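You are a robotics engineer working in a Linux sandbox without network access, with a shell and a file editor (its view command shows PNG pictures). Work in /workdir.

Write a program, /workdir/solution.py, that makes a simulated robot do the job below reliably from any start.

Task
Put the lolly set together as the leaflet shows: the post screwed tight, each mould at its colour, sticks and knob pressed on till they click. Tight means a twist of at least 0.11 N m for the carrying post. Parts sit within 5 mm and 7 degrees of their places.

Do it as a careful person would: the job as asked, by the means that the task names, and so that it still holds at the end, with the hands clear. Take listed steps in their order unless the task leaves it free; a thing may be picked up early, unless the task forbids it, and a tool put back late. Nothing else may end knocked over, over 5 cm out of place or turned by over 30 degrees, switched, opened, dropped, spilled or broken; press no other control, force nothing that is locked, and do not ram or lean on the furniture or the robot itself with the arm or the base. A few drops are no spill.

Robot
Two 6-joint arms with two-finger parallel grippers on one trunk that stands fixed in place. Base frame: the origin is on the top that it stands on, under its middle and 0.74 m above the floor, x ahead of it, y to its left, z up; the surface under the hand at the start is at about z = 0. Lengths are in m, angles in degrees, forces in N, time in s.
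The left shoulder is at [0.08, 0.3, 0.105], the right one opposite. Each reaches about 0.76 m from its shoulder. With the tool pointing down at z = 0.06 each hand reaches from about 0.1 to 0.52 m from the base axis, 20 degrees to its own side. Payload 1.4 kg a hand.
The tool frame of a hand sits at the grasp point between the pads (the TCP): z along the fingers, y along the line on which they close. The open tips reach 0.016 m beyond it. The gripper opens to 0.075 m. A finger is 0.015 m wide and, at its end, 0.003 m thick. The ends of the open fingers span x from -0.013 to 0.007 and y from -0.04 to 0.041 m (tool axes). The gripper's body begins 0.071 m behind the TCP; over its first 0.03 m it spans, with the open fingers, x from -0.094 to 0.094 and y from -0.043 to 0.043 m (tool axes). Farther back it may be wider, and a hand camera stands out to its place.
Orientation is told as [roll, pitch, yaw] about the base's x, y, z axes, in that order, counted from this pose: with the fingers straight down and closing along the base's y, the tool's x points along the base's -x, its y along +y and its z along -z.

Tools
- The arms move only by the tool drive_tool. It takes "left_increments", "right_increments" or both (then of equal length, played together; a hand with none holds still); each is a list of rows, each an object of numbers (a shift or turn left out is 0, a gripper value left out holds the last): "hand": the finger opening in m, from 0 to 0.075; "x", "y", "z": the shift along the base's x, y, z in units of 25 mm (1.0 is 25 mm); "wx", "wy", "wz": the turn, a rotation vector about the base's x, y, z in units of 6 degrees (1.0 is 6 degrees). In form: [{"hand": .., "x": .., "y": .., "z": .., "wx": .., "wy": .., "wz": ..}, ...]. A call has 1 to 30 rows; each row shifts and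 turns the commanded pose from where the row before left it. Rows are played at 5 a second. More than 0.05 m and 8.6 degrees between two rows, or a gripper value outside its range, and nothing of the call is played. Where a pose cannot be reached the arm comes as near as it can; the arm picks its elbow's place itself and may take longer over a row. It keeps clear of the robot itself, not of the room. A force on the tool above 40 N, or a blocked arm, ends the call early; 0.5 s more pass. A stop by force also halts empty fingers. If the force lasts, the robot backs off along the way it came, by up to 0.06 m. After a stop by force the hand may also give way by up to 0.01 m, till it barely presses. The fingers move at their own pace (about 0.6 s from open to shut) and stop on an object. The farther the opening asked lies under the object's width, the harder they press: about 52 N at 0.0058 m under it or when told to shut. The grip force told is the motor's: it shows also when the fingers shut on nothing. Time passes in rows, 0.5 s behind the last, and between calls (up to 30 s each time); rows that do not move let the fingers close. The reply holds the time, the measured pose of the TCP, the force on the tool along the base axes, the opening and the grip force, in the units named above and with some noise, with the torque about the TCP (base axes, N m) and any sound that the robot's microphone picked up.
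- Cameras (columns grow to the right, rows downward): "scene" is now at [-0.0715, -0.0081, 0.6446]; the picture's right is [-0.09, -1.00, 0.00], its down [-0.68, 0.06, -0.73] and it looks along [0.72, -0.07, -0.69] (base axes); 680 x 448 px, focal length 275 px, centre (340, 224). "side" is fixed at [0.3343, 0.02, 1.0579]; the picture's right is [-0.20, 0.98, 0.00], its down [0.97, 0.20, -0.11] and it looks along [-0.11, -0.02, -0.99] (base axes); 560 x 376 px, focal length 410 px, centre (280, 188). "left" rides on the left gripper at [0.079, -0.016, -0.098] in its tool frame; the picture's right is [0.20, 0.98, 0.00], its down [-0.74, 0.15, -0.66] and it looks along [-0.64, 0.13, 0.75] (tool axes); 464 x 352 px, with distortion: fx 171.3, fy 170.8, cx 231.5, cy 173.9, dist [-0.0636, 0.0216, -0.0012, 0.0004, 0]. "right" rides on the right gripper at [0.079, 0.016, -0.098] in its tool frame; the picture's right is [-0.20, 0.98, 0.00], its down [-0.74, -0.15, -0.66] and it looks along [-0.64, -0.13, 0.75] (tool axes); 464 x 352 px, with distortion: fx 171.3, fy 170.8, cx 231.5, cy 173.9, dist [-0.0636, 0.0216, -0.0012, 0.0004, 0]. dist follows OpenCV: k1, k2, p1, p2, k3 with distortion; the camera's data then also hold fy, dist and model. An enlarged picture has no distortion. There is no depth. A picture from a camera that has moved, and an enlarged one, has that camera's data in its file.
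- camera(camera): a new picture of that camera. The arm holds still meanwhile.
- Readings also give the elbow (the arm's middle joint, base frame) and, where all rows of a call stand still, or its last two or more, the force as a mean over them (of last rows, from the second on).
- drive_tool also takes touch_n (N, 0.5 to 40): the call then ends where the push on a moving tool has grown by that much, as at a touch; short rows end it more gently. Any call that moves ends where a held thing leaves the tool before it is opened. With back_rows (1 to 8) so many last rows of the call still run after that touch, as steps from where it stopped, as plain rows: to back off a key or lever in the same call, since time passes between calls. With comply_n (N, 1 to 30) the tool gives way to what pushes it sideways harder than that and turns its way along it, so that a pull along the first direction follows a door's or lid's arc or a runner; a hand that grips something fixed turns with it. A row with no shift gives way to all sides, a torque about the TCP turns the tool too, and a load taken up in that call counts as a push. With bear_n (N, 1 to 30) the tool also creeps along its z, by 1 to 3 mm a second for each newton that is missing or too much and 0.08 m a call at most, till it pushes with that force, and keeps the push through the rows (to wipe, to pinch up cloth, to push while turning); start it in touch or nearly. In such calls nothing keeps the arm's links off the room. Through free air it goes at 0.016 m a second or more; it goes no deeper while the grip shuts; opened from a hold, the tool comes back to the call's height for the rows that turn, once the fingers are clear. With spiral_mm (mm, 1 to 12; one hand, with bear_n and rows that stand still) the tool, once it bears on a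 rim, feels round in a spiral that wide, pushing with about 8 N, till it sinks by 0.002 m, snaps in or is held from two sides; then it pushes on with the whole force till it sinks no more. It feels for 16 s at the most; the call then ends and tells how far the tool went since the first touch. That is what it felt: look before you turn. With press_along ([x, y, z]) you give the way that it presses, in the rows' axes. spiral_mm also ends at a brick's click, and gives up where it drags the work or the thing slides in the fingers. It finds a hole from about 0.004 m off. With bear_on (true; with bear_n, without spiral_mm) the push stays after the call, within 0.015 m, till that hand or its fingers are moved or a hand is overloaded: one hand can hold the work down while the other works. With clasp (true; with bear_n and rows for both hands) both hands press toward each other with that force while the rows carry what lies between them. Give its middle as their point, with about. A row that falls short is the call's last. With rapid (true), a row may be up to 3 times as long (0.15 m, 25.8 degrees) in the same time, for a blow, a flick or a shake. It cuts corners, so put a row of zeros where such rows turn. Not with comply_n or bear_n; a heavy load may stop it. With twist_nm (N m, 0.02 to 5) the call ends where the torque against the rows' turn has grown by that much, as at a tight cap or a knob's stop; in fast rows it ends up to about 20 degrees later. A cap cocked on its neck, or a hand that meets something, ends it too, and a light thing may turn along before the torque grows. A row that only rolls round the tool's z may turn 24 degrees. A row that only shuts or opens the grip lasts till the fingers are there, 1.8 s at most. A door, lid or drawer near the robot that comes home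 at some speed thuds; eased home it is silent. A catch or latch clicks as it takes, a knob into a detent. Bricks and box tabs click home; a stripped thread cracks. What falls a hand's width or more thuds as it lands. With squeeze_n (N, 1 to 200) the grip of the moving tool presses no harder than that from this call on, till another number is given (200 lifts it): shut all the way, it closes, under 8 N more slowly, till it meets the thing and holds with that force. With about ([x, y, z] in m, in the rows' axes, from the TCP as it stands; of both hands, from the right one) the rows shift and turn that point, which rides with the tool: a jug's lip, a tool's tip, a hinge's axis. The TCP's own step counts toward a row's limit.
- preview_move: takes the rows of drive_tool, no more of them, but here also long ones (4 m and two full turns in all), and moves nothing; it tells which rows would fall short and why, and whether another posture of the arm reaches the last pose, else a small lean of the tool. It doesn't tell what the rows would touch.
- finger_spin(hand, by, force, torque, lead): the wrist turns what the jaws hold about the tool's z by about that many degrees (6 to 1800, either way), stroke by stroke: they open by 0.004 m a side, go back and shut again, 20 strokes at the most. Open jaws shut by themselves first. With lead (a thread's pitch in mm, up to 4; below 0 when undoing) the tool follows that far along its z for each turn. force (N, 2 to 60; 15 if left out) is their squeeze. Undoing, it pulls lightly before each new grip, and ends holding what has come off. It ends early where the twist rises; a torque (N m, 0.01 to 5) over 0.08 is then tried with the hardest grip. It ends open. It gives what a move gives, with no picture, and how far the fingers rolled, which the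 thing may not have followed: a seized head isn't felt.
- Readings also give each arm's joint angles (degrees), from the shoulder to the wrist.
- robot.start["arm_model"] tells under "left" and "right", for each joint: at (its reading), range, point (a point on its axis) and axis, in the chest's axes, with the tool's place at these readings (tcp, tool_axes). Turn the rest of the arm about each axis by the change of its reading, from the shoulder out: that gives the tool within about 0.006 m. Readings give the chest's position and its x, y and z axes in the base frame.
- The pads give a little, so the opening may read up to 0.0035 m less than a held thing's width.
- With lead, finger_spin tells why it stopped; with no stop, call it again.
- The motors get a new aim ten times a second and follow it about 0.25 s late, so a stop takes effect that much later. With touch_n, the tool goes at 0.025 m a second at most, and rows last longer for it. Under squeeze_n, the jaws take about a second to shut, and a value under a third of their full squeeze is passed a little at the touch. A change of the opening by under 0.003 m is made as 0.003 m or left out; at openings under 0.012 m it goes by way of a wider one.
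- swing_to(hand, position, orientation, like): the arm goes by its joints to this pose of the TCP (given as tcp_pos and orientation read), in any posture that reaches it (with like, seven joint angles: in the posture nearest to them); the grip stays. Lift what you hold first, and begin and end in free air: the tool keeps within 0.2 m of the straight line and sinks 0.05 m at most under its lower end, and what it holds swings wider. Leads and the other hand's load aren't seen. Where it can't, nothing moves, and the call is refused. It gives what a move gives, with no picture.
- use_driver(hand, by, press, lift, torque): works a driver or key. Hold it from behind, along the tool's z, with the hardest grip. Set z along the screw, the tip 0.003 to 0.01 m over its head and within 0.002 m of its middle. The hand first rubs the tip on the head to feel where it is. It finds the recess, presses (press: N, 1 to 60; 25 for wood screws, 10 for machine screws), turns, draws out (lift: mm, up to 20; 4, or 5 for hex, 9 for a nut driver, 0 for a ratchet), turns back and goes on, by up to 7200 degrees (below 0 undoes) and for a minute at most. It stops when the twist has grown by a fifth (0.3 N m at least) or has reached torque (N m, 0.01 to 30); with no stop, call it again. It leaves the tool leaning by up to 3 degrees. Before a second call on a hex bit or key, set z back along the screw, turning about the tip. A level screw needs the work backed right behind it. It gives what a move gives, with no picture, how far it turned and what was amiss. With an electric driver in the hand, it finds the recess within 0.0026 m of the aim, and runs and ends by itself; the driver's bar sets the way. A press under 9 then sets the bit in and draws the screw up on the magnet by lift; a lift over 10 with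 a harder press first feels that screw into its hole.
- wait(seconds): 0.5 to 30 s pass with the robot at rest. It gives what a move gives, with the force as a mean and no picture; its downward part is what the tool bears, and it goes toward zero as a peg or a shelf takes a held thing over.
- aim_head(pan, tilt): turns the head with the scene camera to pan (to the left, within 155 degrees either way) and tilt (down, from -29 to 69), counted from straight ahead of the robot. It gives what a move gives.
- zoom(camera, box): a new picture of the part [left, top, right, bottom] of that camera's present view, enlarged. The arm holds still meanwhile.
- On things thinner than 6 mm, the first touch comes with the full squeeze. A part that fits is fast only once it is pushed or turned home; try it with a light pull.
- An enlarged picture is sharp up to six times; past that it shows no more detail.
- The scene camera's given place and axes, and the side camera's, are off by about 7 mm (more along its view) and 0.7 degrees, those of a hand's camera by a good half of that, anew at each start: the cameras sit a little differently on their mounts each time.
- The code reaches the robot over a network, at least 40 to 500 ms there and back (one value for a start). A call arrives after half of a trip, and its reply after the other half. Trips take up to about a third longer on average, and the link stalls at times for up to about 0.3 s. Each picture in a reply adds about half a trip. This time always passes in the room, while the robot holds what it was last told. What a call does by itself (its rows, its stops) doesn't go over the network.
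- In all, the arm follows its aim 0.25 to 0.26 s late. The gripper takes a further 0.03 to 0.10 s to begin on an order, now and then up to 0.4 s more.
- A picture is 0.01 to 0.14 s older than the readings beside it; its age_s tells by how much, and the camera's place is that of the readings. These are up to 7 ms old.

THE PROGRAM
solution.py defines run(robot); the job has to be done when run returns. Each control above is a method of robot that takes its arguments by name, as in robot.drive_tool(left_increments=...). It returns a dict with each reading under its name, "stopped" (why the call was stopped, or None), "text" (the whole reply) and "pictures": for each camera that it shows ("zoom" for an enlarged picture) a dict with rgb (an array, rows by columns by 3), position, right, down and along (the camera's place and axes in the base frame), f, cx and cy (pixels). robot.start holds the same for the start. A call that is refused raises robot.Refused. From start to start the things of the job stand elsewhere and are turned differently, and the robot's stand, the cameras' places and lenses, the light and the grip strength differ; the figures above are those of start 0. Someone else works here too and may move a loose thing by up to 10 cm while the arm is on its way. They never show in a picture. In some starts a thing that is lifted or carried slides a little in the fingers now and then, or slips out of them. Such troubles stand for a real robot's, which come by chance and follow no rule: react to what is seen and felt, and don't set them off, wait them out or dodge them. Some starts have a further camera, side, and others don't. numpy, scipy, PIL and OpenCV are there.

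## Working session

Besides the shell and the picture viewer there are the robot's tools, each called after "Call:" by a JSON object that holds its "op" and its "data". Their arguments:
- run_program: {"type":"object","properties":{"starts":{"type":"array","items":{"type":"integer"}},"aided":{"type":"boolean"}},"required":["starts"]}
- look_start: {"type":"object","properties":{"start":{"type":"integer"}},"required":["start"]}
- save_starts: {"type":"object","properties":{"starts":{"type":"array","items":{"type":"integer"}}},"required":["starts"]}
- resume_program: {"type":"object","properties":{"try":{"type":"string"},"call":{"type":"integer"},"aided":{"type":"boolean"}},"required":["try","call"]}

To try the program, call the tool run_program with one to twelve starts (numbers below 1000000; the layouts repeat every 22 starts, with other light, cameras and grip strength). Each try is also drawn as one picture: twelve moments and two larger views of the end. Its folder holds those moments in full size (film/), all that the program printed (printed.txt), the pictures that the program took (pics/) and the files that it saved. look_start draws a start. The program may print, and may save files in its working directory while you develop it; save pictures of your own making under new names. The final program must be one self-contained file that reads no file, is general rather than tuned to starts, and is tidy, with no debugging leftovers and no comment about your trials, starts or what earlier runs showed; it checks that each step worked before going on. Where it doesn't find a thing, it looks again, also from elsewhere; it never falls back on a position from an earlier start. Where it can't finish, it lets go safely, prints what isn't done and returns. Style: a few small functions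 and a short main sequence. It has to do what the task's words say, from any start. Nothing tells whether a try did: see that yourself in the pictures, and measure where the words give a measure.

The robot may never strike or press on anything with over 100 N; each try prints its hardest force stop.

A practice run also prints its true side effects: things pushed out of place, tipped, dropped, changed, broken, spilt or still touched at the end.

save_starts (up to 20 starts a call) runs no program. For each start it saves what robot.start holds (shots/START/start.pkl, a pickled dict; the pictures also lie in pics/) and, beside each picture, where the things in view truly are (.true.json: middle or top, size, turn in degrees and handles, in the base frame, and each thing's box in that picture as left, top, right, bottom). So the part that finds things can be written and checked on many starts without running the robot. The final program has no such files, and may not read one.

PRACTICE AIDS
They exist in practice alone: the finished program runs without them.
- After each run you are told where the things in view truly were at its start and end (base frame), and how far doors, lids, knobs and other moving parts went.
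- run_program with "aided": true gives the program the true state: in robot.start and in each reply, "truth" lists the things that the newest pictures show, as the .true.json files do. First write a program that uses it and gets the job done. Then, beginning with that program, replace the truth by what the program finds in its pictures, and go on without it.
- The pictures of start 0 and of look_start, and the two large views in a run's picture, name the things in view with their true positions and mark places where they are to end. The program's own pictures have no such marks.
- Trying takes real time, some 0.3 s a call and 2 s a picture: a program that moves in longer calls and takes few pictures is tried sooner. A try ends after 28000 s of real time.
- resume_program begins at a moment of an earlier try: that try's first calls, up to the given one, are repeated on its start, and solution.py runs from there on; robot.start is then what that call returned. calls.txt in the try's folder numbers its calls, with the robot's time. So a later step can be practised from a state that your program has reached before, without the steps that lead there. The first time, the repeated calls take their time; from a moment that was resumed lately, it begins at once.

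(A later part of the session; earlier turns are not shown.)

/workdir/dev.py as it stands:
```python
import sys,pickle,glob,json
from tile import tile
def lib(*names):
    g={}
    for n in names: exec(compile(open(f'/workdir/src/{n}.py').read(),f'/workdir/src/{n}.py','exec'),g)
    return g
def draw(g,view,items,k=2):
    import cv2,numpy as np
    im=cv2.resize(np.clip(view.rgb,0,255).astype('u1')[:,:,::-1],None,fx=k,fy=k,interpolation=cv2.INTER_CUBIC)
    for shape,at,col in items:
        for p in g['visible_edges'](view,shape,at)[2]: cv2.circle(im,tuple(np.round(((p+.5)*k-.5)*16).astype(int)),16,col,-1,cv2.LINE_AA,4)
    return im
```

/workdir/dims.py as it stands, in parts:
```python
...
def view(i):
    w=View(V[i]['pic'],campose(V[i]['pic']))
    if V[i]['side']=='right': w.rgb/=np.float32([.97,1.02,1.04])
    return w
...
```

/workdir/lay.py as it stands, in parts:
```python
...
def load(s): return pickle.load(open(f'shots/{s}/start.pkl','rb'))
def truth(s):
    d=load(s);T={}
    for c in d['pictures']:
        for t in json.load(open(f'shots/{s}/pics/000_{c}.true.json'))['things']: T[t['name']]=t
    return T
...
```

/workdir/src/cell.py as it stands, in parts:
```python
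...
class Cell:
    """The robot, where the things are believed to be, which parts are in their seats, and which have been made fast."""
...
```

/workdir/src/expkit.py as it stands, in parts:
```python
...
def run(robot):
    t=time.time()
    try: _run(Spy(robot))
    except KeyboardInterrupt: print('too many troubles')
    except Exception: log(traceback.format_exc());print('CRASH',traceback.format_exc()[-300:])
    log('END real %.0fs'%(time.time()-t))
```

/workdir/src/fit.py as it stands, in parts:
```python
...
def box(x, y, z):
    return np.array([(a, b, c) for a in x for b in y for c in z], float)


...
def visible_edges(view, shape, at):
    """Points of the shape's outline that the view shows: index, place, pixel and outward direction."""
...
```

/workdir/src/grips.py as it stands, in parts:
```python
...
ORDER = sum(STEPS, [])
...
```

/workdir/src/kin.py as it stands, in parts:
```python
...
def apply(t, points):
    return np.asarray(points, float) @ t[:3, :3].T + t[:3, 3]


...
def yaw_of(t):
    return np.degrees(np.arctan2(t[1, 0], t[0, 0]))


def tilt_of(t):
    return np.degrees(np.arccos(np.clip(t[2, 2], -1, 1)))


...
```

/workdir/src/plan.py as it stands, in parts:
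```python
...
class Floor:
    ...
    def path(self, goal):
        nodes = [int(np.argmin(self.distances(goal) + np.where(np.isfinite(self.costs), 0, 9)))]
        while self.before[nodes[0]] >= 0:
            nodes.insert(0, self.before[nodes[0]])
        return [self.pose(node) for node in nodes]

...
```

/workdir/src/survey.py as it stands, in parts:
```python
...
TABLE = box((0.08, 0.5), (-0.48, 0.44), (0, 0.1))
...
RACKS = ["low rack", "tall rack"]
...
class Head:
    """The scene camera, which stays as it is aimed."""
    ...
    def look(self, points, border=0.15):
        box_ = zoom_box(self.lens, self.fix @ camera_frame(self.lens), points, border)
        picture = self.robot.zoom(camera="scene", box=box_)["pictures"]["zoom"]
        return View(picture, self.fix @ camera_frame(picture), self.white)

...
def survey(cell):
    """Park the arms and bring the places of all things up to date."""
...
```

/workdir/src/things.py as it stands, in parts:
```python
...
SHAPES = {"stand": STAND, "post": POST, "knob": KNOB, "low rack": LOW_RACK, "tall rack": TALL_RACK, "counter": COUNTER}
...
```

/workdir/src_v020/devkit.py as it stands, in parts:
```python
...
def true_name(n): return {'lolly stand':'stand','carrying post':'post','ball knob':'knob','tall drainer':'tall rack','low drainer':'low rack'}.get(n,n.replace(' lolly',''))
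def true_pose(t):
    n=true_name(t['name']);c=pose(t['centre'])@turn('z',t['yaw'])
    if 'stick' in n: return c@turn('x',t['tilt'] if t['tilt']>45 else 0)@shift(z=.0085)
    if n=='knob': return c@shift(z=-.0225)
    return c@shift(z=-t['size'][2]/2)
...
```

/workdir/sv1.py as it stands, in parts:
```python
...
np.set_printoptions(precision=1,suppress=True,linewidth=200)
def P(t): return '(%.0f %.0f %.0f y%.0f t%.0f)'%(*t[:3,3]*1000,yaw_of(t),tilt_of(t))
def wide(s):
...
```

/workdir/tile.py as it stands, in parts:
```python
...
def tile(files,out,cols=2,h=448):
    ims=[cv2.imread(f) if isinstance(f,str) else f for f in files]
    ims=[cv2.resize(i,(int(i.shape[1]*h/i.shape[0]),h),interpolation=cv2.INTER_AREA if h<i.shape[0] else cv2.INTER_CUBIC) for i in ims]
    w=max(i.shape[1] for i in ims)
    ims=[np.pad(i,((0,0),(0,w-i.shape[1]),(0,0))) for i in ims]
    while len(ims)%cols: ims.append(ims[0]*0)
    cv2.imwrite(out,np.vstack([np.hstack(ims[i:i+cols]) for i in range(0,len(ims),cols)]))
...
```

```bash
cd /workdir && cat src/main.py src/devkit.py src/expkit.py; cat ed.py lg.sh
```

```text
# ---------------------------------------------------------------- the job


def rise(cell):
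    """Bring the hands up from their start and out of the scene camera's view."""
    for arm in cell.arms:
        arm.slide(pose(arm.tool()[:3, 3] + (-0.02, 0, 0.08)) @ turn("y", -25) @ DOWN, pace=0.012)
        arm.swing(arm.need(shift(0.3, arm.base[1, 3], 0.28) @ turn("y", -35) @ DOWN))
        arm.swing(arm.park)


def free_hand(cell, arm):
    """After a mishap: keep a loose part that is still well held, let go of anything else, and rise clear."""
    if np.abs(arm.aim - arm.park).max() <= 3 and not arm.holds:
        return
    arm.play([arm.joints()] * 3, push=0)
    name = arm.holds
    if name:
        cell.things[name] = arm.tool() @ arm.held
        if arm.clicked or cell.at_seat(name):
            cell.note_seated(name, arm.clicked)
        if name in cell.seated or abs(arm.width() - arm.span) > 0.005:
            arm.holds = None
            cell.forget(name)
    if not arm.holds:
        arm.grip(max(arm.width(), arm.span) + PLAY * (arm.reply[arm.side + "_grasp_force"] > 3))
    tool = arm.tool()
    for height in (0.075, 0.05, 0.025):
        if all(arm.solve(raised(tool, height * k), 0) is not None for k in (0.5, 1)):
            return arm.slide(raised(tool, height), shake=0.5)


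def get_bearings(cell):
    """Find all things anew, measure the arms if that is still to do, and see which parts are in their seats."""
    for arm in cell.arms:
        free_hand(cell, arm)
    survey(cell)
    for arm in cell.arms:
        if not arm.calibrated:
            calibrate(cell, arm)
    for name in ORDER:
        if name not in cell.things and not cell.holder(name):
            cell.things[name] = look_around(cell, name)
    cell.seated = [name for name in ORDER if not cell.holder(name) and cell.at_seat(name)]
    cell.fast = {name for name in cell.seated if name in cell.fast or not kind_of(name).push}


def fetch(cell, name):
    """Bring the stand to where this step's parts go on best, and pick the part up."""
    step = next(step for step in STEPS if name in step)
    goal = best_station(cell, [other for other in step if other not in cell.seated]) if "knob" in cell.fast else None
    if goal is not None:
        carry_stand(cell, goal)
    choices = options(cell, name, cell.things[name], cell.things)
    option = to_seat(cell, name, choices, cell.things) or best_waystation(cell, name, choices)[1]
    take(cell, name, option)
    lift_out(cell, option.arm)


def deliver(cell, arm):
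    name, kind = arm.holds, kind_of(arm.holds)
    if not follow_stand(cell):
        raise Trouble("the stand has moved")
    if turn_for(cell, arm, seat_of(name, cell.things), pressing(kind, held_option(arm).grip)):
        insert(cell, arm)
    else:
        set_down(cell, arm)


def put_on(cell, name):
    """Get a part fast in its seat, from wherever it is."""
    for _ in range(9):
        if name in cell.fast:
            return
        holder = next((arm for arm in cell.arms if arm.holds), None)
        if holder:
            deliver(cell, holder) if holder.holds == name else set_down(cell, holder)
        elif name in cell.seated:
            fasten(cell, name)
        else:
            fetch(cell, name)
    raise Trouble("the %s does not get home" % name)


def assemble(cell):
    """Work through the leaflet, looking at everything anew at the start, after each mishap and at the end."""
    for _ in range(20):
        try:
            get_bearings(cell)
            if cell.fast == set(ORDER):
                return
            for name in ORDER:
                put_on(cell, name)
        except Trouble as trouble:
            print("Looking again, because", trouble)
            cell.mishaps += 1


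def stand_down(cell):
    """Put down what is still held and bring the hands clear."""
    for arm in cell.arms:
        try:
            free_hand(cell, arm)
            if arm.holds:
                set_down(cell, arm)
            park(cell, arm)
        except Trouble as trouble:
            print("The %s arm stays where it is, because %s" % (arm.side, trouble))


def run(robot):
    cell = Cell(robot)
    rise(cell)
    cell.head = Head(robot)
    assemble(cell)
    stand_down(cell)
    missing = [name for name in ORDER if name not in cell.fast]
    print("Not done: " + ", ".join(missing) if missing else "The lolly set is put together.")

# ---- dev only
import pickle,time,builtins,os
np.set_printoptions(precision=2,suppress=True,linewidth=220)
_LOG=open('log.txt','w');_T={'t':0,'n':0,'pics':0}
def log(*a): _LOG.write('%6.1f #%d '%(_T['t'],_T['n'])+' '.join(str(x) for x in a)+'\n');_LOG.flush()
def P(t): return '(%.1f %.1f %.1f y%.1f t%.1f)'%(*t[:3,3]*1000,yaw_of(t),tilt_of(t))
def D(a,b): d=step_between(a,b);return '[%.1f %.1f %.1f | %.1f %.1f %.1f]'%(*d[:3]*1000,*np.degrees(d[3:]))
TRUTH={}
def true_name(n): return {'lolly stand':'stand','carrying post':'post','ball knob':'knob','tall drainer':'tall rack','low drainer':'low rack'}.get(n,n.replace(' lolly',''))
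def true_pose(t):
    n=true_name(t['name']);c=pose(t['centre'])@turn('z',t['yaw'])
    if 'stick' in n: return c@turn('x',t['tilt'] if t['tilt']>45 else 0)@shift(z=.0085)
    if n=='knob': return c@shift(z=-.0225)
    return c@shift(z=-t['size'][2]/2)
def note_truth(r):
    for t in r.get('truth') or []:
        if true_name(t['name']) in SHAPES: TRUTH[true_name(t['name'])]=true_pose(t);TRUTH['raw '+true_name(t['name'])]=t
class Spy:
    def __init__(s,robot): s.robot,s.start,s.Refused=robot,robot.start,robot.Refused;note_truth(robot.start)
    def __getattr__(s,k):
        def call(**kw):
            r=getattr(s.robot,k)(**kw);_T['n']+=1;_T['t']=r.get('time',_T['t']);note_truth(r)
            extra={a:b for a,b in r.items() if not a.startswith(('left_','right_','chest','head','left joints','right joints','taken','stop')) and 'times;' not in a and a not in('text','time','pictures','truth','stopped')}
            if k!='preview_move' and (r.get('stopped') or extra): log('  REPLY',k,r.get('stopped'),extra)
            return r
        return call
def overlay(view,items,k=1):
    im=np.ascontiguousarray(np.clip(view.rgb,0,255).astype('u1')[:,:,::-1])
    if k>1: im=cv2.resize(im,None,fx=k,fy=k,interpolation=cv2.INTER_CUBIC)
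    for shape,at,col in items:
        for p in visible_edges(view,shape,at)[2]: cv2.circle(im,tuple(np.round(((p+.5)*k-.5)*16).astype(int)),10,col,-1,cv2.LINE_AA,4)
    return im
def save(tag,im):
    _T['pics']+=1;cv2.imwrite('d%03d_%s.jpg'%(_T['pics'],tag.replace(' ','_')),im,[1,88]);return _T['pics']
def tool_at(p,yaw=0,tilt=0): return pose(p)@turn('z',yaw)@turn('y',-tilt)@DOWN
def st(a): r=a.reply;return 'F%s M%s dq%s w%.1f'%(np.array(r.get(a.side+'_mean force',r[a.side+'_wrist_force'])),np.array(r[a.side+'_moment']),inverse(a.base,a.order)-a.joints(),a.width()*1000)
def raw(n): t=TRUTH['raw '+n];return t['centre'],t['yaw'],t['tilt']
import traceback
_fit_thing=fit_thing;LAST=[]
def fit_thing(cell,view,name,at,slack,search=0.008,pivot=None):
    f=_fit_thing(cell,view,name,at,slack,search,pivot);LAST.append((view,name,at,slack,search,pivot,f,list(view.blockers)));return f
def report(tag,rec,keep=False):
    view,name,at,slack,search,pivot,f,bl=rec;view.blockers=bl;shape=SHAPES[name];c=pose(shape.centre);tr=TRUTH.get(name)
    n=save(tag+' '+name,overlay(view,[(shape,at,(255,0,0)),(shape,f.at,(0,0,255))],2 if view.size[0]<500 else 1))
    log('fit',tag,name,'pic',n,'share %.2f n %d/%d'%(f.share,f.count,f.shown),'moved',D(at@c,f.at@c),'vs truth',D(tr@c,f.at@c) if tr is not None else '')
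    if keep or f.share<.7: pickle.dump(dict(rgb=view.rgb.astype('f2'),f=view.f,middle=view.middle,frame=view.frame,tag=name,guess=at,at=f.at,truth=tr,slack=slack,pivot=pivot,search=search,
        blockers=[([k for k,v in globals().items() if v is b[0]][0],)+b[1:] for b in bl]),open('v%03d.pkl'%n,'wb'))
_first_good=first_good
def first_good(fits):
    LAST.clear();f=_first_good(fits);report('hand%d'%len(LAST),next(r for r in LAST if r[6] is f));return f
_still=still_there
def still_there(cell,view,name):
    ok=_still(cell,view,name);f=LAST[-1][6]
    if not ok or f.share<.65: report('still=%s'%ok,LAST[-1])
    return ok
_locate=locate
def locate(cell,camera,wide,name):
    LAST.clear();t=time.time();at=_locate(cell,camera,wide,name)
    if at is None:
        log('LOCATE failed',name,len(LAST),P(TRUTH[name]) if name in TRUTH else '');save('lost '+name,overlay(wide,[]))
        if LAST: report('lost',max(LAST,key=lambda r:r[6].merit()),True)
    else: report('locate %.1fs'%(time.time()-t),next(r for r in LAST if r[6].at is at))
    return at
def show(x):
    if isinstance(x,Option): return '%s tilt%.0f w%.0f cost%.1f'%(x.arm.side,tilt_of(x.hold@DOWN),x.grip.width*1000,x.cost)
    if isinstance(x,Arm): return x.side+':'+str(x.holds)
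    if isinstance(x,np.ndarray) and x.shape==(4,4): return P(x)
    if isinstance(x,(Cell,dict)): return ''
    if isinstance(x,(list,tuple)): return '['+' '.join(show(v) for v in x[:3])+']'
    if isinstance(x,float): return '%.4f'%x
    return str(x)[:40]
def traced(fn):
    def g(*a,**k):
        log('>',fn.__name__.upper(),*[show(x) for x in a]);t=time.time()
        try: r=fn(*a,**k)
        except Trouble as e:
            if not hasattr(e,'seen'): e.seen=1;log('TROUBLE in',fn.__name__,e)
            raise
        if r is not None: log('<',fn.__name__,show(r),'%.1fs'%(time.time()-t))
        return r
    return g
for _n in 'take let_go lower sink set_down press_home insert screw_tight stroke_range fasten carry_stand free_hand get_bearings fetch deliver best_station best_waystation look_around calibrate longest_stroke'.split(): globals()[_n]=traced(globals()[_n])
_follow=Arm.follow
def follow(s,tools,**k):
    _follow(s,tools,**k);log('  slid',s.side[0],'z%.0f'%(tools[-1][2,3]*1000),D(tools[-1],s.tool()),st(s),'push %.0f'%s.push)
Arm.follow=follow
_route=Room.route
def route(s,*a):
    t=time.time();w=_route(s,*a);log('  route',s.arm.side[0],len(w),'%.1fs'%(time.time()-t),w[-1].round());return w
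Room.route=route
_gb=get_bearings;LIMIT=[12];SURVEY_ONLY=False
def get_bearings(cell):
    LIMIT[0]-=1
    if LIMIT[0]<0: raise KeyboardInterrupt
    if SURVEY_ONLY: survey(cell);raise KeyboardInterrupt
    _gb(cell);log('seated',len(cell.seated),'fast',len(cell.fast),'errors',*[a.errors for a in cell.arms if LIMIT[0]==10])
_run=run
def run(robot):
    t=time.time()
    try: _run(Spy(robot))
    except KeyboardInterrupt: print('too many troubles')
    except Exception: log(traceback.format_exc());print('CRASH',traceback.format_exc()[-300:])
    log('END real %.0fs'%(time.time()-t))
def sub(f,a,b):
    f='/workdir/src/'+f+'.py';s=open(f).read();assert s.count(a)==1,(f,s.count(a),a);open(f,'w').write(s.replace(a,b))
def cut(f,a,z,b):
    """replace from marker a up to (not including) marker z"""
    f='/workdir/src/'+f+'.py';s=open(f).read();i=s.index(a);j=s.index(z,i) if z else len(s);open(f,'w').write(s[:i]+b+s[j:])
#!/bin/bash
# lg.sh run_start nth-trouble before after
f=runs/$1/log.txt; n=$(grep -n "TROUBLE" $f | sed -n "${2}p" | cut -d: -f1); sed -n "$((n-$3)),$((n+$4))p" $f | sed 's/  */ /g; s/\[ /[/g' | cut -c1-${5:-190}
```

```bash
cd /workdir && ls runs | tail -30; for s in 25 27 29 33 35 36 44 23 24 26 30 34; do echo == $s; grep -n "rack" runs/025_start$s/log.txt | sed 's/  */ /g; s/\[ /[/g' | cut -c1-200 | head -5; done
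```

```text
018_start16
018_start9
019_start1
019_start16
019_start2
019_start9
020_start0
020_start10
020_start12
020_start2
020_start3
020_start4
020_start5
020_start7
021_start10
022_start10
023_start10
024_start10
025_start23
025_start24
025_start25
025_start26
025_start27
025_start29
025_start30
025_start33
025_start34
025_start35
025_start36
025_start44
== 25
7: 16.9 #14 fit locate 2.3s low rack pic 2 share 0.82 n 84/103 moved [0.4 -0.0 0.0 | 0.0 0.0 -0.1] vs truth 
8: 16.9 #16 LOCATE failed tall rack 4 (370.0 -261.0 0.0 y-88.0 t0.0)
9: 16.9 #16 fit lost tall rack pic 4 share 0.66 n 127/192 moved [1.8 -9.1 -0.0 | -0.0 0.1 -0.0] vs truth [5.3 -13.3 -0.0 | -0.0 0.1 -0.0]
183: 729.0 #300 LOCATE failed tall rack 4 (370.0 -261.0 0.0 y-88.0 t0.0)
184: 729.0 #300 fit lost tall rack pic 33 share 0.64 n 122/192 moved [0.5 -8.7 -0.0 | -0.0 0.1 -0.4] vs truth [4.1 -13.1 -0.0 | -0.0 0.1 -0.5]
== 27
7: 15.4 #14 fit locate 2.9s low rack pic 2 share 0.65 n 71/109 moved [-2.6 0.5 0.0 | 0.0 -0.0 -0.0] vs truth 
8: 15.4 #15 fit locate 1.7s tall rack pic 3 share 0.81 n 155/192 moved [-0.1 -0.0 -0.1 | -0.1 0.1 -0.1] vs truth [-6.5 -6.4 -0.1 | -0.1 0.3 -0.5]
== 29
7: 14.0 #14 LOCATE failed low rack 4 
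8: 14.0 #14 fit lost low rack pic 3 share 0.77 n 94/122 moved [-2.9 -1.2 -0.0 | -0.1 0.0 -0.0] vs truth 
9: 14.0 #15 fit locate 1.1s tall rack pic 4 share 0.91 n 177/194 moved [-0.0 -0.1 -0.1 | 0.1 0.4 0.1] vs truth [4.9 -1.3 -0.2 | 0.1 0.5 0.4]
645:1881.6 #850 LOCATE failed low rack 4 (348.0 219.0 0.0 y-80.0 t0.0)
646:1881.6 #850 fit lost low rack pic 106 share 0.96 n 27/28 moved [-0.2 0.8 -0.0 | 0.0 0.0 0.8] vs truth [-94.1 -185.1 -0.0 | -0.0 0.0 -130.2]
== 33
7: 15.2 #14 LOCATE failed low rack 4 
8: 15.2 #14 fit lost low rack pic 3 share 0.74 n 79/107 moved [-2.7 -2.1 -0.0 | -0.0 0.0 0.9] vs truth 
9: 15.2 #15 fit locate 1.7s tall rack pic 4 share 0.87 n 168/193 moved [-0.4 5.5 -0.1 | -0.0 0.3 0.5] vs truth [1.6 -0.9 -0.1 | -0.0 0.5 0.3]
420:1357.9 #596 LOCATE failed low rack 12 (310.0 195.0 0.0 y-90.0 t0.0)
421:1357.9 #596 fit lost low rack pic 71 share 0.37 n 47/127 moved [3.9 6.7 0.0 | 0.0 0.0 0.9] vs truth [4.6 18.9 0.0 | 0.0 0.0 57.0]
== 35
7: 16.1 #14 fit locate 2.7s low rack pic 2 share 0.79 n 84/106 moved [0.6 -0.2 -0.0 | 0.0 0.1 -0.1] vs truth 
8: 16.1 #16 LOCATE failed tall rack 4 (317.0 -298.0 0.0 y-89.0 t0.0)
9: 16.1 #16 fit lost tall rack pic 4 share 0.60 n 118/196 moved [1.6 -8.9 -0.0 | -0.0 0.1 -0.2] vs truth [-4.7 -9.2 -0.0 | -0.0 0.1 -0.3]
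187: 648.2 #289 LOCATE failed tall rack 4 (317.0 -298.0 0.0 y-89.0 t0.0)
188: 648.2 #289 fit lost tall rack pic 38 share 0.66 n 130/196 moved [1.2 -9.0 -0.0 | -0.0 0.2 -0.3] vs truth [-5.0 -9.5 -0.0 | -0.0 0.2 -0.4]
== 36
7: 15.4 #14 LOCATE failed low rack 4 
8: 15.4 #14 fit lost low rack pic 3 share 0.74 n 76/103 moved [2.1 0.4 -0.0 | -0.0 0.0 1.3] vs truth 
9: 15.4 #15 fit locate 2.0s tall rack pic 4 share 0.87 n 168/193 moved [-0.1 -0.3 -0.1 | 0.1 0.4 -0.2] vs truth [20.8 -0.1 -0.2 | 0.1 0.5 -0.0]
257: 884.0 #385 LOCATE failed low rack 4 (359.0 270.0 0.0 y-94.0 t0.0)
258: 884.0 #385 fit lost low rack pic 51 share 0.78 n 73/93 moved [3.6 1.1 0.0 | -0.0 -0.0 0.1] vs truth [27.2 4.3 0.0 | -0.0 -0.0 -0.1]
== 44
7: 16.1 #14 fit locate 2.4s low rack pic 2 share 0.78 n 82/105 moved [0.0 0.0 -0.0 | 0.0 0.0 0.1] vs truth 
8: 16.1 #15 fit locate 2.0s tall rack pic 3 share 0.86 n 167/194 moved [-0.2 -0.2 -0.1 | 0.1 0.4 0.3] vs truth [11.6 6.4 -0.2 | 0.2 0.5 -0.0]
779:2677.2 #1004 fit still=True low rack pic 151 share 0.61 n 91/150 moved [-1.3 0.2 -0.1 | -0.1 -0.3 -0.2] vs truth [17.9 10.3 -0.1 | 0.4 -0.2 -179.8]
== 23
7: 14.1 #14 fit locate 2.1s low rack pic 2 share 0.78 n 81/104 moved [0.2 -0.1 0.0 | 0.0 -0.0 -0.1] vs truth 
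8: 14.1 #15 fit locate 1.6s tall rack pic 3 share 0.90 n 175/194 moved [-0.2 5.4 -0.1 | 0.0 0.3 -0.4] vs truth [4.2 3.0 -0.1 | 0.0 0.5 0.3]
686:2113.8 #923 fit still=True low rack pic 133 share 0.65 n 97/150 moved [-2.1 0.2 -0.1 | -0.2 -0.4 -0.3] vs truth [8.5 7.6 -0.1 | -0.2 -0.5 0.5]
== 24
7: 15.0 #14 fit locate 2.2s low rack pic 2 share 0.73 n 77/105 moved [0.3 -0.1 -0.0 | -0.0 -0.0 -0.1] vs truth 
8: 15.0 #15 fit locate 2.0s tall rack pic 3 share 0.82 n 159/194 moved [0.3 -0.0 -0.1 | 0.1 0.4 0.2] vs truth [-0.8 -4.5 -0.2 | 0.1 0.5 0.3]
== 26
7: 14.6 #14 fit locate 2.1s low rack pic 2 share 0.76 n 82/108 moved [-0.6 -0.2 -0.0 | -0.1 -0.1 -0.1] vs truth 
8: 14.6 #15 fit locate 1.8s tall rack pic 3 share 0.87 n 169/194 moved [-0.1 0.3 -0.1 | 0.0 0.3 0.1] vs truth [2.9 -2.3 -0.1 | 0.1 0.5 -0.3]
== 30
7: 15.5 #14 fit locate 2.6s low rack pic 2 share 0.64 n 75/118 moved [0.2 -3.2 -0.0 | -0.0 -0.0 -0.2] vs truth 
8: 15.5 #15 fit locate 2.5s tall rack pic 3 share 0.88 n 171/194 moved [-0.3 -0.1 -0.1 | 0.1 0.3 0.2] vs truth [-8.6 -11.1 -0.1 | 0.1 0.5 -0.7]
== 34
7: 14.6 #14 fit locate 2.0s low rack pic 2 share 0.78 n 76/97 moved [-0.6 0.1 -0.0 | -0.0 0.1 -0.1] vs truth 
8: 14.6 #15 fit locate 1.3s tall rack pic 3 share 0.82 n 158/193 moved [-0.4 0.0 -0.1 | 0.0 0.4 -0.1] vs truth [4.9 -0.3 -0.1 | 0.0 0.5 -0.1]
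```

View /workdir/runs/025_start25/pics/011_zoom.png

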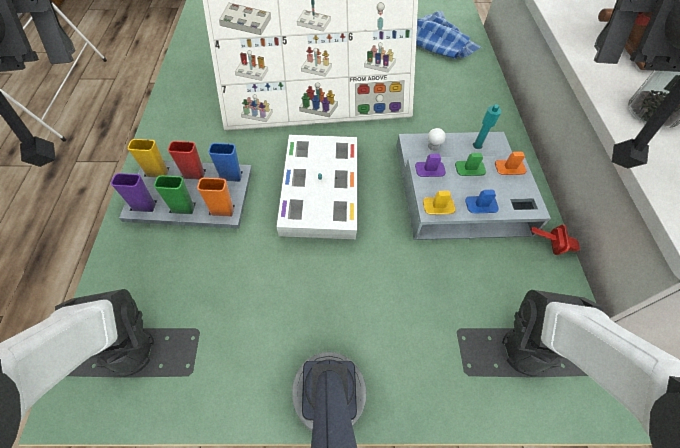

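```bash
cd /workdir && ls runs/025_start25/pics | head -20; cat tile.py; python tile.py /tmp/t.jpg 2 380 runs/025_start25/pics/015_zoom.png runs/025_start25/pics/016_zoom.png runs/025_start29/pics/014_zoom.png runs/025_start33/pics/014_zoom.png; ls runs/025_start29/pics | head -14
```

```text
000_left.json
000_left.png
000_right.json
000_right.png
000_scene.json
000_scene.png
000_side.json
000_side.png
010_scene.json
010_scene.png
011_zoom.json
011_zoom.png
012_zoom.json
012_zoom.png
013_zoom.json
013_zoom.png
014_zoom.json
014_zoom.png
015_zoom.json
015_zoom.png
import sys,cv2,numpy as np
def tile(files,out,cols=2,h=448):
    ims=[cv2.imread(f) if isinstance(f,str) else f for f in files]
    ims=[cv2.resize(i,(int(i.shape[1]*h/i.shape[0]),h),interpolation=cv2.INTER_AREA if h<i.shape[0] else cv2.INTER_CUBIC) for i in ims]
    w=max(i.shape[1] for i in ims)
    ims=[np.pad(i,((0,0),(0,w-i.shape[1]),(0,0))) for i in ims]
    while len(ims)%cols: ims.append(ims[0]*0)
    cv2.imwrite(out,np.vstack([np.hstack(ims[i:i+cols]) for i in range(0,len(ims),cols)]))
if __name__=='__main__':
    tile(sys.argv[4:],sys.argv[1],int(sys.argv[2]),int(sys.argv[3]))
000_left.json
000_left.png
000_right.json
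000_right.png
000_scene.json
000_scene.png
000_side.json
000_side.png
010_scene.json
010_scene.png
011_zoom.json
011_zoom.png
012_zoom.json
012_zoom.png
```

View /tmp/t.jpg

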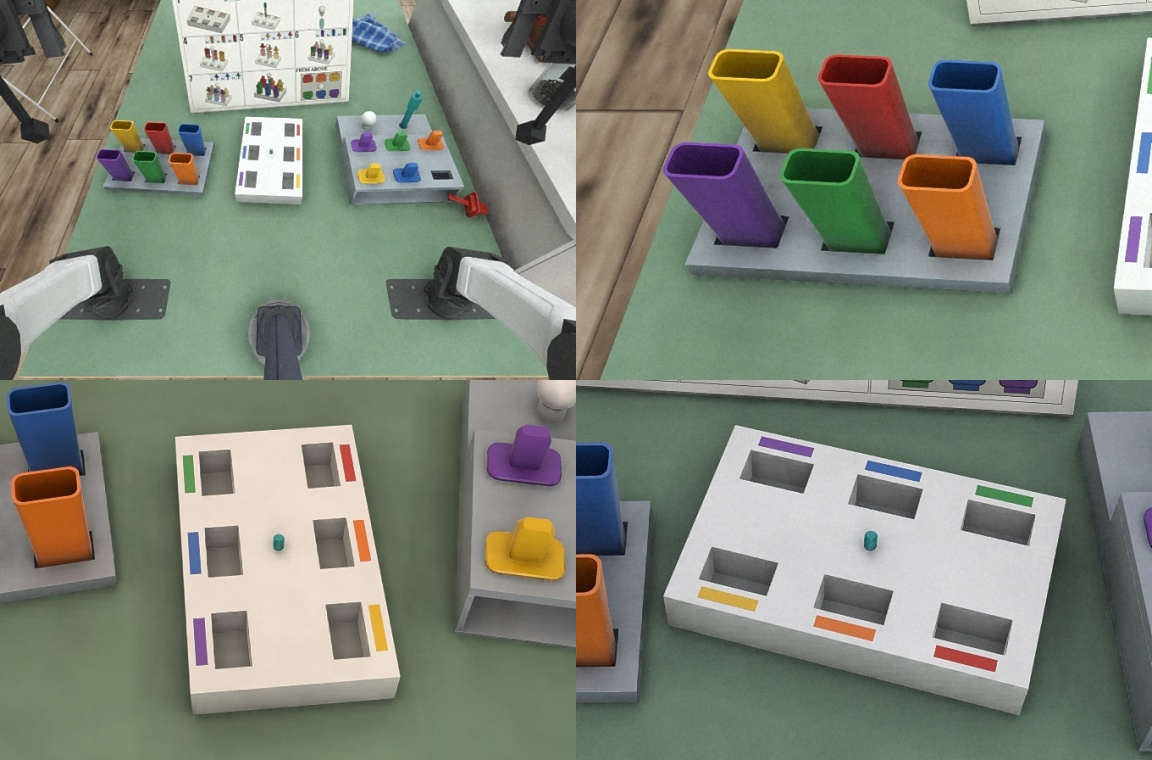

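```bash
cd /workdir && cat mock.py | head -70; cat runs/025_start25/pics/016_zoom.json; cat runs/025_start25/pics/010_scene.json | head -c 600; ls runs/025_start25/pics | sed -n 20,70p | tr '\n' ' '; head -40 runs/025_start25/calls.txt | cut -c1-110; ls runs/025_start25 | grep -v "^d[0-9]\|^v[0-9]"
```

```text
"""Kinematic stand-in for the robot: exercises planning and skills offline (no pictures)."""
from dev import *
from lay import truth,load
import numpy as np,cv2,time,sys,types,copy,traceback
g=lib('kin','fit','things','arm','room','grips','cell','survey','calibrate','plan','skills','main');globals().update(g)
src=open('src/devkit.py').read();exec(src[src.index('def true_name'):src.index('def note_truth')])
def P(t): return '(%.0f %.0f y%.0f t%.0f)'%(*t[:2,3]*1000,yaw_of(t),tilt_of(t))
EDGE=[-.414,-.438,-.438,-.442,-.444,-.498,-.458,-.442,-.448,-.438,-.432,-.496,-.444,-.488,-.442,-.44,-.456,-.436,-.448,-.42,-.45,-.42]
def things_of(s):
    T={}
    for k in (s,s+22):
        try: T.update({true_name(n):true_pose(t) for n,t in truth(k).items() if true_name(n) in SHAPES})
        except FileNotFoundError: pass
    if 'low rack' not in T:
        L=[n for n in T if 'mould' in n and T[n][2,3]>.003];T['low rack']=rack_guesses({n:T[n] for n in L},'low rack')[0]
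    T['counter']=shift(y=EDGE[s%22])
    return T
class Fake:
    Refused=KeyError
    def __init__(s,st): s.start=load(st);s.r={k:v for k,v in s.start.items() if k!='pictures'};s.t=0;s.want=0;s.turned=0;s.n=0
    def drive_tool(s,**kw):
        side=list(kw)[0].split('_')[0];rows=kw[side+'_increments'];arm=next(a for a in s.cell.arms if a.side==side);s.t+=.2*len(rows)+.8;s.n+=1
        assert 0<len(rows)<=30
        r=dict(s.r,stopped=None);t=forward(arm.base,arm.aim);r[side+'_tcp_pos']=t[:3,3];r[side+'_orientation']=Rotation.from_matrix(t[:3,:3]@DOWN[:3,:3].T).as_euler('xyz',degrees=True)
        if 'hand' in rows[0]: r[side+'_width']=rows[0]['hand'] or s.want
        if arm.holds=='post' and arm.push>5: s.turned-=sum(x.get('wz',0) for x in rows)*6
        r[side+'_moment']=[0,0,.05+.3*(s.turned>1050)];s.r=dict(r)
        if arm.push==7 and most_push(arm.tool())>=kind_of(arm.holds).push: r['heard']='snap'
        return r
def sim(s):
    robot=Fake(s);out=[];t0=time.time();T=things_of(s)
    def survey(cell):
        robot.cell=cell
        for a in cell.arms: g['park'](cell,a);a.calibrated=True
        if not cell.things: cell.things=dict(T)
    def Cell2(r): c=Cell(r);robot.cell=c;return c
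    def take2(cell,name,o):
        robot.want=o.grip.width;out.append('%s:%s%.0f'%(name[0]+name.split()[-1][0],o.arm.side[0],tilt_of(o.hold@DOWN)));take(cell,name,o)
    def carry2(cell,goal): out.append('|'+P(goal));carry_stand(cell,goal)
    def down2(cell,arm): n=arm.holds;set_down(cell,arm);out.append('via'+P(cell.things[n]))
    def note(*a):
        tb=sys.exc_info()[2];out.append('\n   '+' '.join(map(str,a))+(' @'+'>'.join('%s:%d'%(f.name,f.lineno) for f in traceback.extract_tb(tb)[1:] if 'src' in f.filename) if tb else ''))
        if sum('Looking' in o for o in out)>3: raise RuntimeError
    head=types.SimpleNamespace(look=lambda *a:None)
    g.update(survey=survey,Cell=Cell2,take=take2,carry_stand=carry2,set_down=down2,Head=lambda r:head,sight=lambda *a:None,sight_held=lambda *a:None,still_there=lambda *a:True,follow_stand=lambda *a:True,print=note,
             ORDER=[n for n in ORDER if n in T],STEPS=[[n for n in st if n in T] for st in STEPS])
    try: g['run'](robot)
    except Exception: out.append(traceback.format_exc()[-300:])
    print(s,'cpu %.0fs sim %.0fs calls %d'%(time.time()-t0,robot.t,robot.n),' '.join(out),flush=True)
if __name__=='__main__':
    for s in map(int,sys.argv[1:]): sim(s)
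{"position": [-0.0833, 0.0001, 0.6279], "right": [0.0015, -1.0, 0.0], "down": [-0.8197, -0.0012, -0.5728], "along": [0.5728, 0.0009, -0.8197], "f": 1248.7, "cx": 790.7, "cy": 241.8, "age_s": 0.042}{"position": [-0.0833, 0.0001, 0.6279], "right": [0.0015, -1.0, 0.0], "down": [-0.8197, -0.0012, -0.5728], "along": [0.5728, 0.0009, -0.8197], "f": 315.8, "cx": 340.0, "cy": 224.0, "age_s": 0.025}015_zoom.png 016_zoom.json 016_zoom.png 018_zoom.json 018_zoom.png 019_zoom.json 019_zoom.png 020_zoom.json 020_zoom.png 021_zoom.json 021_zoom.png 022_zoom.json 022_zoom.png 024_zoom.json 024_zoom.png 025_zoom.json 025_zoom.png 026_zoom.json 026_zoom.png 027_zoom.json 027_zoom.png 029_zoom.json 029_zoom.png 030_zoom.json 030_zoom.png 031_zoom.json 031_zoom.png 032_zoom.json 032_zoom.png 034_zoom.json 034_zoom.png 035_zoom.json 035_zoom.png 036_zoom.json 036_zoom.png 037_zoom.json 037_zoom.png 042_zoom.json 042_zoom.png 046_zoom.json 046_zoom.png 050_zoom.json 050_zoom.png 054_zoom.json 054_zoom.png 058_zoom.json 058_zoom.png 062_zoom.json 062_zoom.png 066_zoom.json 066_zoom.png 1 2.3 s drive_tool
2 4.8 s drive_tool
3 7.7 s drive_tool
4 10.1 s drive_tool
5 12.5 s drive_tool
6 15.4 s drive_tool
7 16.9 s aim_head
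8 17.4 s camera
9 18.3 s zoom
10 19.1 s zoom
11 20.5 s zoom
12 21.4 s zoom
13 22.3 s zoom
14 23.9 s zoom
15 24.8 s zoom
16 25.5 s zoom
17 26.7 s zoom
18 27.5 s zoom
19 30.9 s zoom
20 32.4 s zoom
21 33.5 s zoom
22 34.8 s zoom
23 36.3 s zoom
24 38.3 s zoom
25 39.9 s zoom
26 41.2 s zoom
27 42.5 s zoom
28 43.8 s zoom
29 45.3 s zoom
30 46.8 s zoom
31 48.6 s zoom
32 54.9 s drive_tool
33 58.2 s drive_tool
34 58.8 s zoom
35 61.9 s drive_tool
36 65.1 s drive_tool
37 65.6 s zoom
38 69.6 s drive_tool
39 72.8 s drive_tool
40 73.3 s zoom
calls.txt
film
film.png
log.txt
pics
printed.txt
solution.py
```

```bash
cd /workdir && python tile.py /tmp/t.jpg 2 400 runs/025_start25/pics/017_zoom.png runs/025_start35/pics/017_zoom.png runs/025_start29/pics/016_zoom.png runs/025_start33/pics/016_zoom.png; ls shots | tr '\n' ' '; cat lay.py
```

```text
0 1 10 11 12 13 14 15 16 17 18 19 2 20 21 22 23 24 25 3 4 5 6 7 8 9 import pickle,cv2,numpy as np,json
def load(s): return pickle.load(open(f'shots/{s}/start.pkl','rb'))
def truth(s):
    d=load(s);T={}
    for c in d['pictures']:
        for t in json.load(open(f'shots/{s}/pics/000_{c}.true.json'))['things']: T[t['name']]=t
    return T
COL=dict(red=(0,0,220),orange=(0,140,255),yellow=(0,210,230),green=(0,160,0),blue=(230,90,0),purple=(170,0,140))
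if __name__=='__main__':
    ims=[]
    for s in range(22):
        T=truth(s); im=np.full((230,400,3),255,np.uint8)
        P=lambda x,y:(int(200-y*400),int(215-x*400))
        for y in(.3,-.3): cv2.circle(im,P(.06,y),18,(0,0,0),1)
        cv2.circle(im,P(0,0),20,(0,0,0),1)
        for n,t in T.items():
            c=np.array(t['centre'][:2]);a=np.radians(t['yaw']);R=np.array([[np.cos(a),-np.sin(a)],[np.sin(a),np.cos(a)]])
            sz=np.array(t['size'][:2])/2
            if t['tilt']>45: sz[1]=.047
            pts=np.array([P(*(c+R@(sz*k))) for k in [(1,1),(1,-1),(-1,-1),(-1,1)]])
            cv2.polylines(im,[pts],True,COL.get(n.split()[0],(90,90,90)),1)
            if 'stand' in n: cv2.line(im,P(*c),P(*(c+R@[0,.07])),(0,0,255),2)
        cv2.putText(im,str(s),(5,20),0,.7,(0,0,0),2);ims.append(im)
        print(s,len(T),[(n.split()[0],t['centre'],t['yaw'],t['tilt']) for n,t in T.items() if 'mould' in n and t['centre'][2]<.047])
    from tile import tile
    tile(ims,'/tmp/a.png',4,230)[ WARN:0@0.009] global loadsave.cpp:275 findDecoder imread_('runs/025_start25/pics/017_zoom.png'): can't open/read file: check file path/integrity
[ WARN:0@0.010] global loadsave.cpp:275 findDecoder imread_('runs/025_start35/pics/017_zoom.png'): can't open/read file: check file path/integrity
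Traceback (most recent call last):
  File "/workdir/tile.py", line 10, in <module>
    tile(sys.argv[4:],sys.argv[1],int(sys.argv[2]),int(sys.argv[3]))
    ~~~~^^^^^^^^^^^^^^^^^^^^^^^^^^^^^^^^^^^^^^^^^^^^^^^^^^^^^^^^^^^^
  File "/workdir/tile.py", line 4, in tile
    ims=[cv2.resize(i,(int(i.shape[1]*h/i.shape[0]),h),interpolation=cv2.INTER_AREA if h<i.shape[0] else cv2.INTER_CUBIC) for i in ims]
                           ^^^^^^^
AttributeError: 'NoneType' object has no attribute 'shape'
```

```bash
cd /workdir && cat dev.py; cat > replay.py <<'EOF'
"""Offline survey on the scene zooms that a run recorded at its start."""
from dev import *
import numpy as np,cv2,time,sys,json,glob,os,pickle,re
from lay import truth,load
def recorded(run):
    fs=sorted(glob.glob(f'runs/{run}/pics/*_*.json'),key=lambda f:int(os.path.basename(f).split('_')[0]));lens=None;Z=[]
    for f in fs:
        if f.endswith('true.json'): continue
        n=int(os.path.basename(f).split('_')[0]);j=json.load(open(f))
        if n==0: continue
        j['rgb']=cv2.imread(f[:-5]+'.png')[:,:,::-1]
        if f.endswith('_scene.json'): lens=j;continue
        if lens is None or np.abs(np.array(j['position'])-lens['position']).max()>1e-3: break
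        Z.append(j)
    return lens,Z
class Replay:
    Refused=KeyError
    def __init__(s,run):
        s.lens,s.Z=recorded(run);s.st=int(run.split('start')[1]);s.start=load(s.st%22);s.n=0
        s.Z.sort(key=lambda z:z['f'])
    def aim_head(s,**k): pass
    def camera(s,camera): return {'pictures':{'scene':s.lens}}
    def zoom(s,camera,box):
        s.n+=1;L=s.lens;k=680/(box[2]-box[0]);f=L['f']*k;cx=(L['cx']-box[0])*k;cy=(L['cy']-box[1])*k
        out=None
        for z in [L]+s.Z:
            if out is not None and z['f']>f*1.6 and f<1.5*L['f']: continue
            a=f/z['f'];M=np.array([[a,0,cx-.5-a*(z['cx']-.5)],[0,a,cy-.5-a*(z['cy']-.5)]])
            src=z['rgb'].astype('f4')
            if a<.8: src=cv2.GaussianBlur(src,(0,0),.35/a)
            im=cv2.warpAffine(src,M,(680,448),flags=cv2.INTER_CUBIC,borderMode=cv2.BORDER_REPLICATE)
            m=cv2.warpAffine(np.ones(src.shape[:2],'f4'),M,(680,448))>.999
            if out is None: out=im;continue
            if m.sum()<200: continue
            if m.mean()>.93: out=np.where(m[...,None],im,out*im[m].mean()/out[m].mean());continue
            m=cv2.GaussianBlur(cv2.erode(m.astype('f4'),np.ones((9,9))),(0,0),2)[...,None]
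            im*=(out*m).sum()/max((im*m).sum(),1);out=out*(1-m)+im*m
        return {'pictures':{'zoom':dict(L,rgb=np.clip(out,0,255).astype('u1'),f=f,cx=cx,cy=cy)}}
def run_truth(run):
    return None
RUNS=sorted(os.path.basename(r) for r in glob.glob('runs/02[05]_start*'))
EOF
python - <<'EOF'
from replay import *
from tile import tile
ims=[]
for r in ['025_start25','025_start35','025_start29','025_start33']:
    R=Replay(r);print(r,len(R.Z),[int(z['f']) for z in R.Z])
    ims.append(R.zoom('scene',[385,125,565,244])['pictures']['zoom']['rgb'][:,:,::-1])
tile(ims,'/tmp/t.jpg',2,380)
EOF
```

```text
import sys,pickle,glob,json
from tile import tile
def lib(*names):
    g={}
    for n in names: exec(compile(open(f'/workdir/src/{n}.py').read(),f'/workdir/src/{n}.py','exec'),g)
    return g
def draw(g,view,items,k=2):
    import cv2,numpy as np
    im=cv2.resize(np.clip(view.rgb,0,255).astype('u1')[:,:,::-1],None,fx=k,fy=k,interpolation=cv2.INTER_CUBIC)
    for shape,at,col in items:
        for p in g['visible_edges'](view,shape,at)[2]: cv2.circle(im,tuple(np.round(((p+.5)*k-.5)*16).astype(int)),16,col,-1,cv2.LINE_AA,4)
    return im
025_start25 23 [384, 389, 389, 822, 1008, 1048, 1248, 1274, 1884, 1884, 1884, 1884, 1884, 1884, 1884, 1886, 1886, 1886, 1886, 1886, 1900, 1900, 1900]
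025_start35 22 [388, 388, 390, 765, 859, 953, 1056, 1230, 1705, 1705, 1705, 1705, 1705, 1705, 1708, 1708, 1708, 1708, 1708, 1708, 1708, 1720]
025_start29 21 [389, 389, 392, 913, 951, 1172, 1333, 1811, 1811, 1814, 1814, 1814, 1814, 1814, 1814, 1814, 1827, 1827, 1827, 1827, 1827]
025_start33 23 [388, 388, 389, 963, 1126, 1303, 1386, 2049, 2103, 2103, 2103, 2103, 2103, 2103, 2103, 2103, 2103, 2106, 2106, 2106, 2122, 2122, 2122]
```

View /tmp/t.jpg

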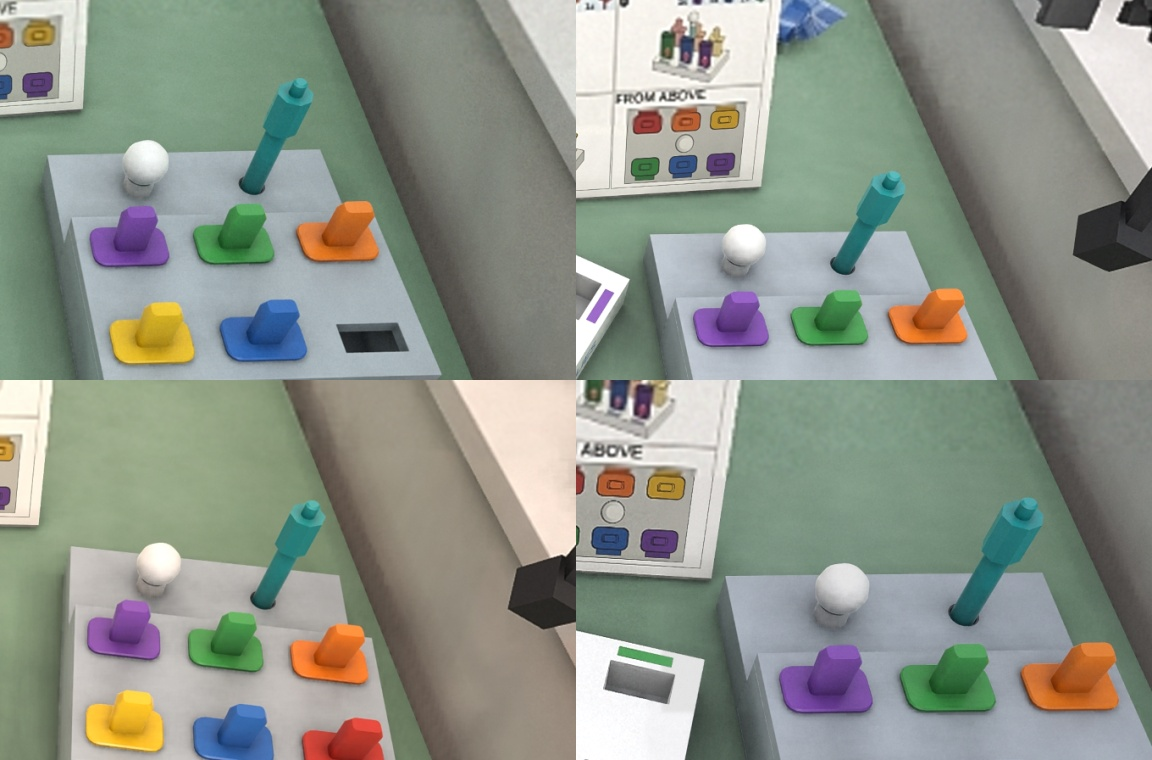

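```bash
cd /workdir && cat > sv3.py <<'EOF'
from replay import *
g=lib('kin','fit','things','arm','room','grips','cell','survey','calibrate','plan','skills','main');globals().update(g)
src=open('src/devkit.py').read();exec(src[src.index('def true_name'):src.index('def note_truth')])
def P(t): return '(%.0f %.0f %.0f y%.0f t%.0f)'%(*t[:3,3]*1000,yaw_of(t),tilt_of(t))
def setup(run):
    R=Replay(run);cell=Cell(R)
    for a in cell.arms:
        a.aim=a.park;a.joints=(lambda a=a:a.park)
    cell.head=Head(R);return R,cell
def truth_of(st):
    T={}
    for k in (st%22,st%22+22):
        try: T.update({true_name(n):true_pose(t) for n,t in truth(k).items() if true_name(n) in SHAPES})
        except FileNotFoundError: pass
    return T
def overlay(view,items):
    im=np.ascontiguousarray(np.clip(view.rgb,0,255).astype('u1')[:,:,::-1])
    for shape,at,col in items:
        for p in visible_edges(view,shape,at)[2]: cv2.circle(im,tuple(np.round(p*16).astype(int)),14,col,-1,cv2.LINE_AA,4)
    return im
def check(run):
    R,cell=setup(run);t=time.time();survey(cell);T=truth_of(R.st);c=lambda n,at:apply(at,SHAPES[n].centre)
    off={n:(c(n,cell.things[n])-c(n,T[n]))*1000 for n in T if n in cell.things};med=np.median(list(off.values()),0)
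    bad=['%s %s %s'%(n,(off[n]-med).round().astype(int),P(cell.things[n])) for n in off if np.abs(off[n]-med).max()>(6.5 if n!='low rack' else 8) or abs(abs(tilt_of(cell.things[n])-90)-abs(tilt_of(T[n])-90))>25]
    print(run,'%.0fs'%(time.time()-t),R.n,'off',med.round(),'MISSING',[n for n in RACKS+ORDER if n not in cell.things],'BAD',bad,flush=True)
    w=cell.head.look(TABLE,0);w.blockers=[]
    cv2.imwrite(f'/tmp/sv_{run}.jpg',overlay(w,[(SHAPES[n],at,(0,0,255)) for n,at in cell.things.items() if n!='counter']))
    pickle.dump((cell.things,cell.head.fix),open(f'/tmp/sv_{run}.pkl','wb'))
if __name__=='__main__':
    for r in (sys.argv[1:] or RUNS): check(r)
EOF
(python sv3.py 025_start25 025_start29 025_start27 > /tmp/a.txt &  python sv3.py 025_start33 025_start35 025_start36 > /tmp/b.txt; wait); cat /tmp/a.txt /tmp/b.txt
```

```text
025_start25 22s 23 off [ 3. -4. -1.] MISSING ['tall rack'] BAD ['blue mould [ 19  10 -18] (369 178 33 y112 t94)', 'knob [ 33 -12 -33] (484 -231 0 y2 t0)', 'yellow stick [  8  -4 -11] (294 -198 53 y93 t1)']
025_start29 20s 21 off [ 4. -1. -0.] MISSING [] BAD []
025_start27 21s 22 off [-7. -7. -0.] MISSING ['orange mould'] BAD ['knob [141 416 -44] (519 121 12 y144 t90)', 'red stick [ 13 -14  -9] (148 -429 11 y-127 t84)']
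025_start33 22s 23 off [-0. -1. -0.] MISSING ['red stick'] BAD []
025_start35 21s 22 off [-6.  0. -0.] MISSING ['tall rack'] BAD ['knob [ 29 -16 -33] (418 -268 0 y2 t0)', 'red stick [ 14 -12 -10] (148 -430 11 y-117 t83)']
025_start36 19s 21 off [19.  0. -0.] MISSING [] BAD []
```

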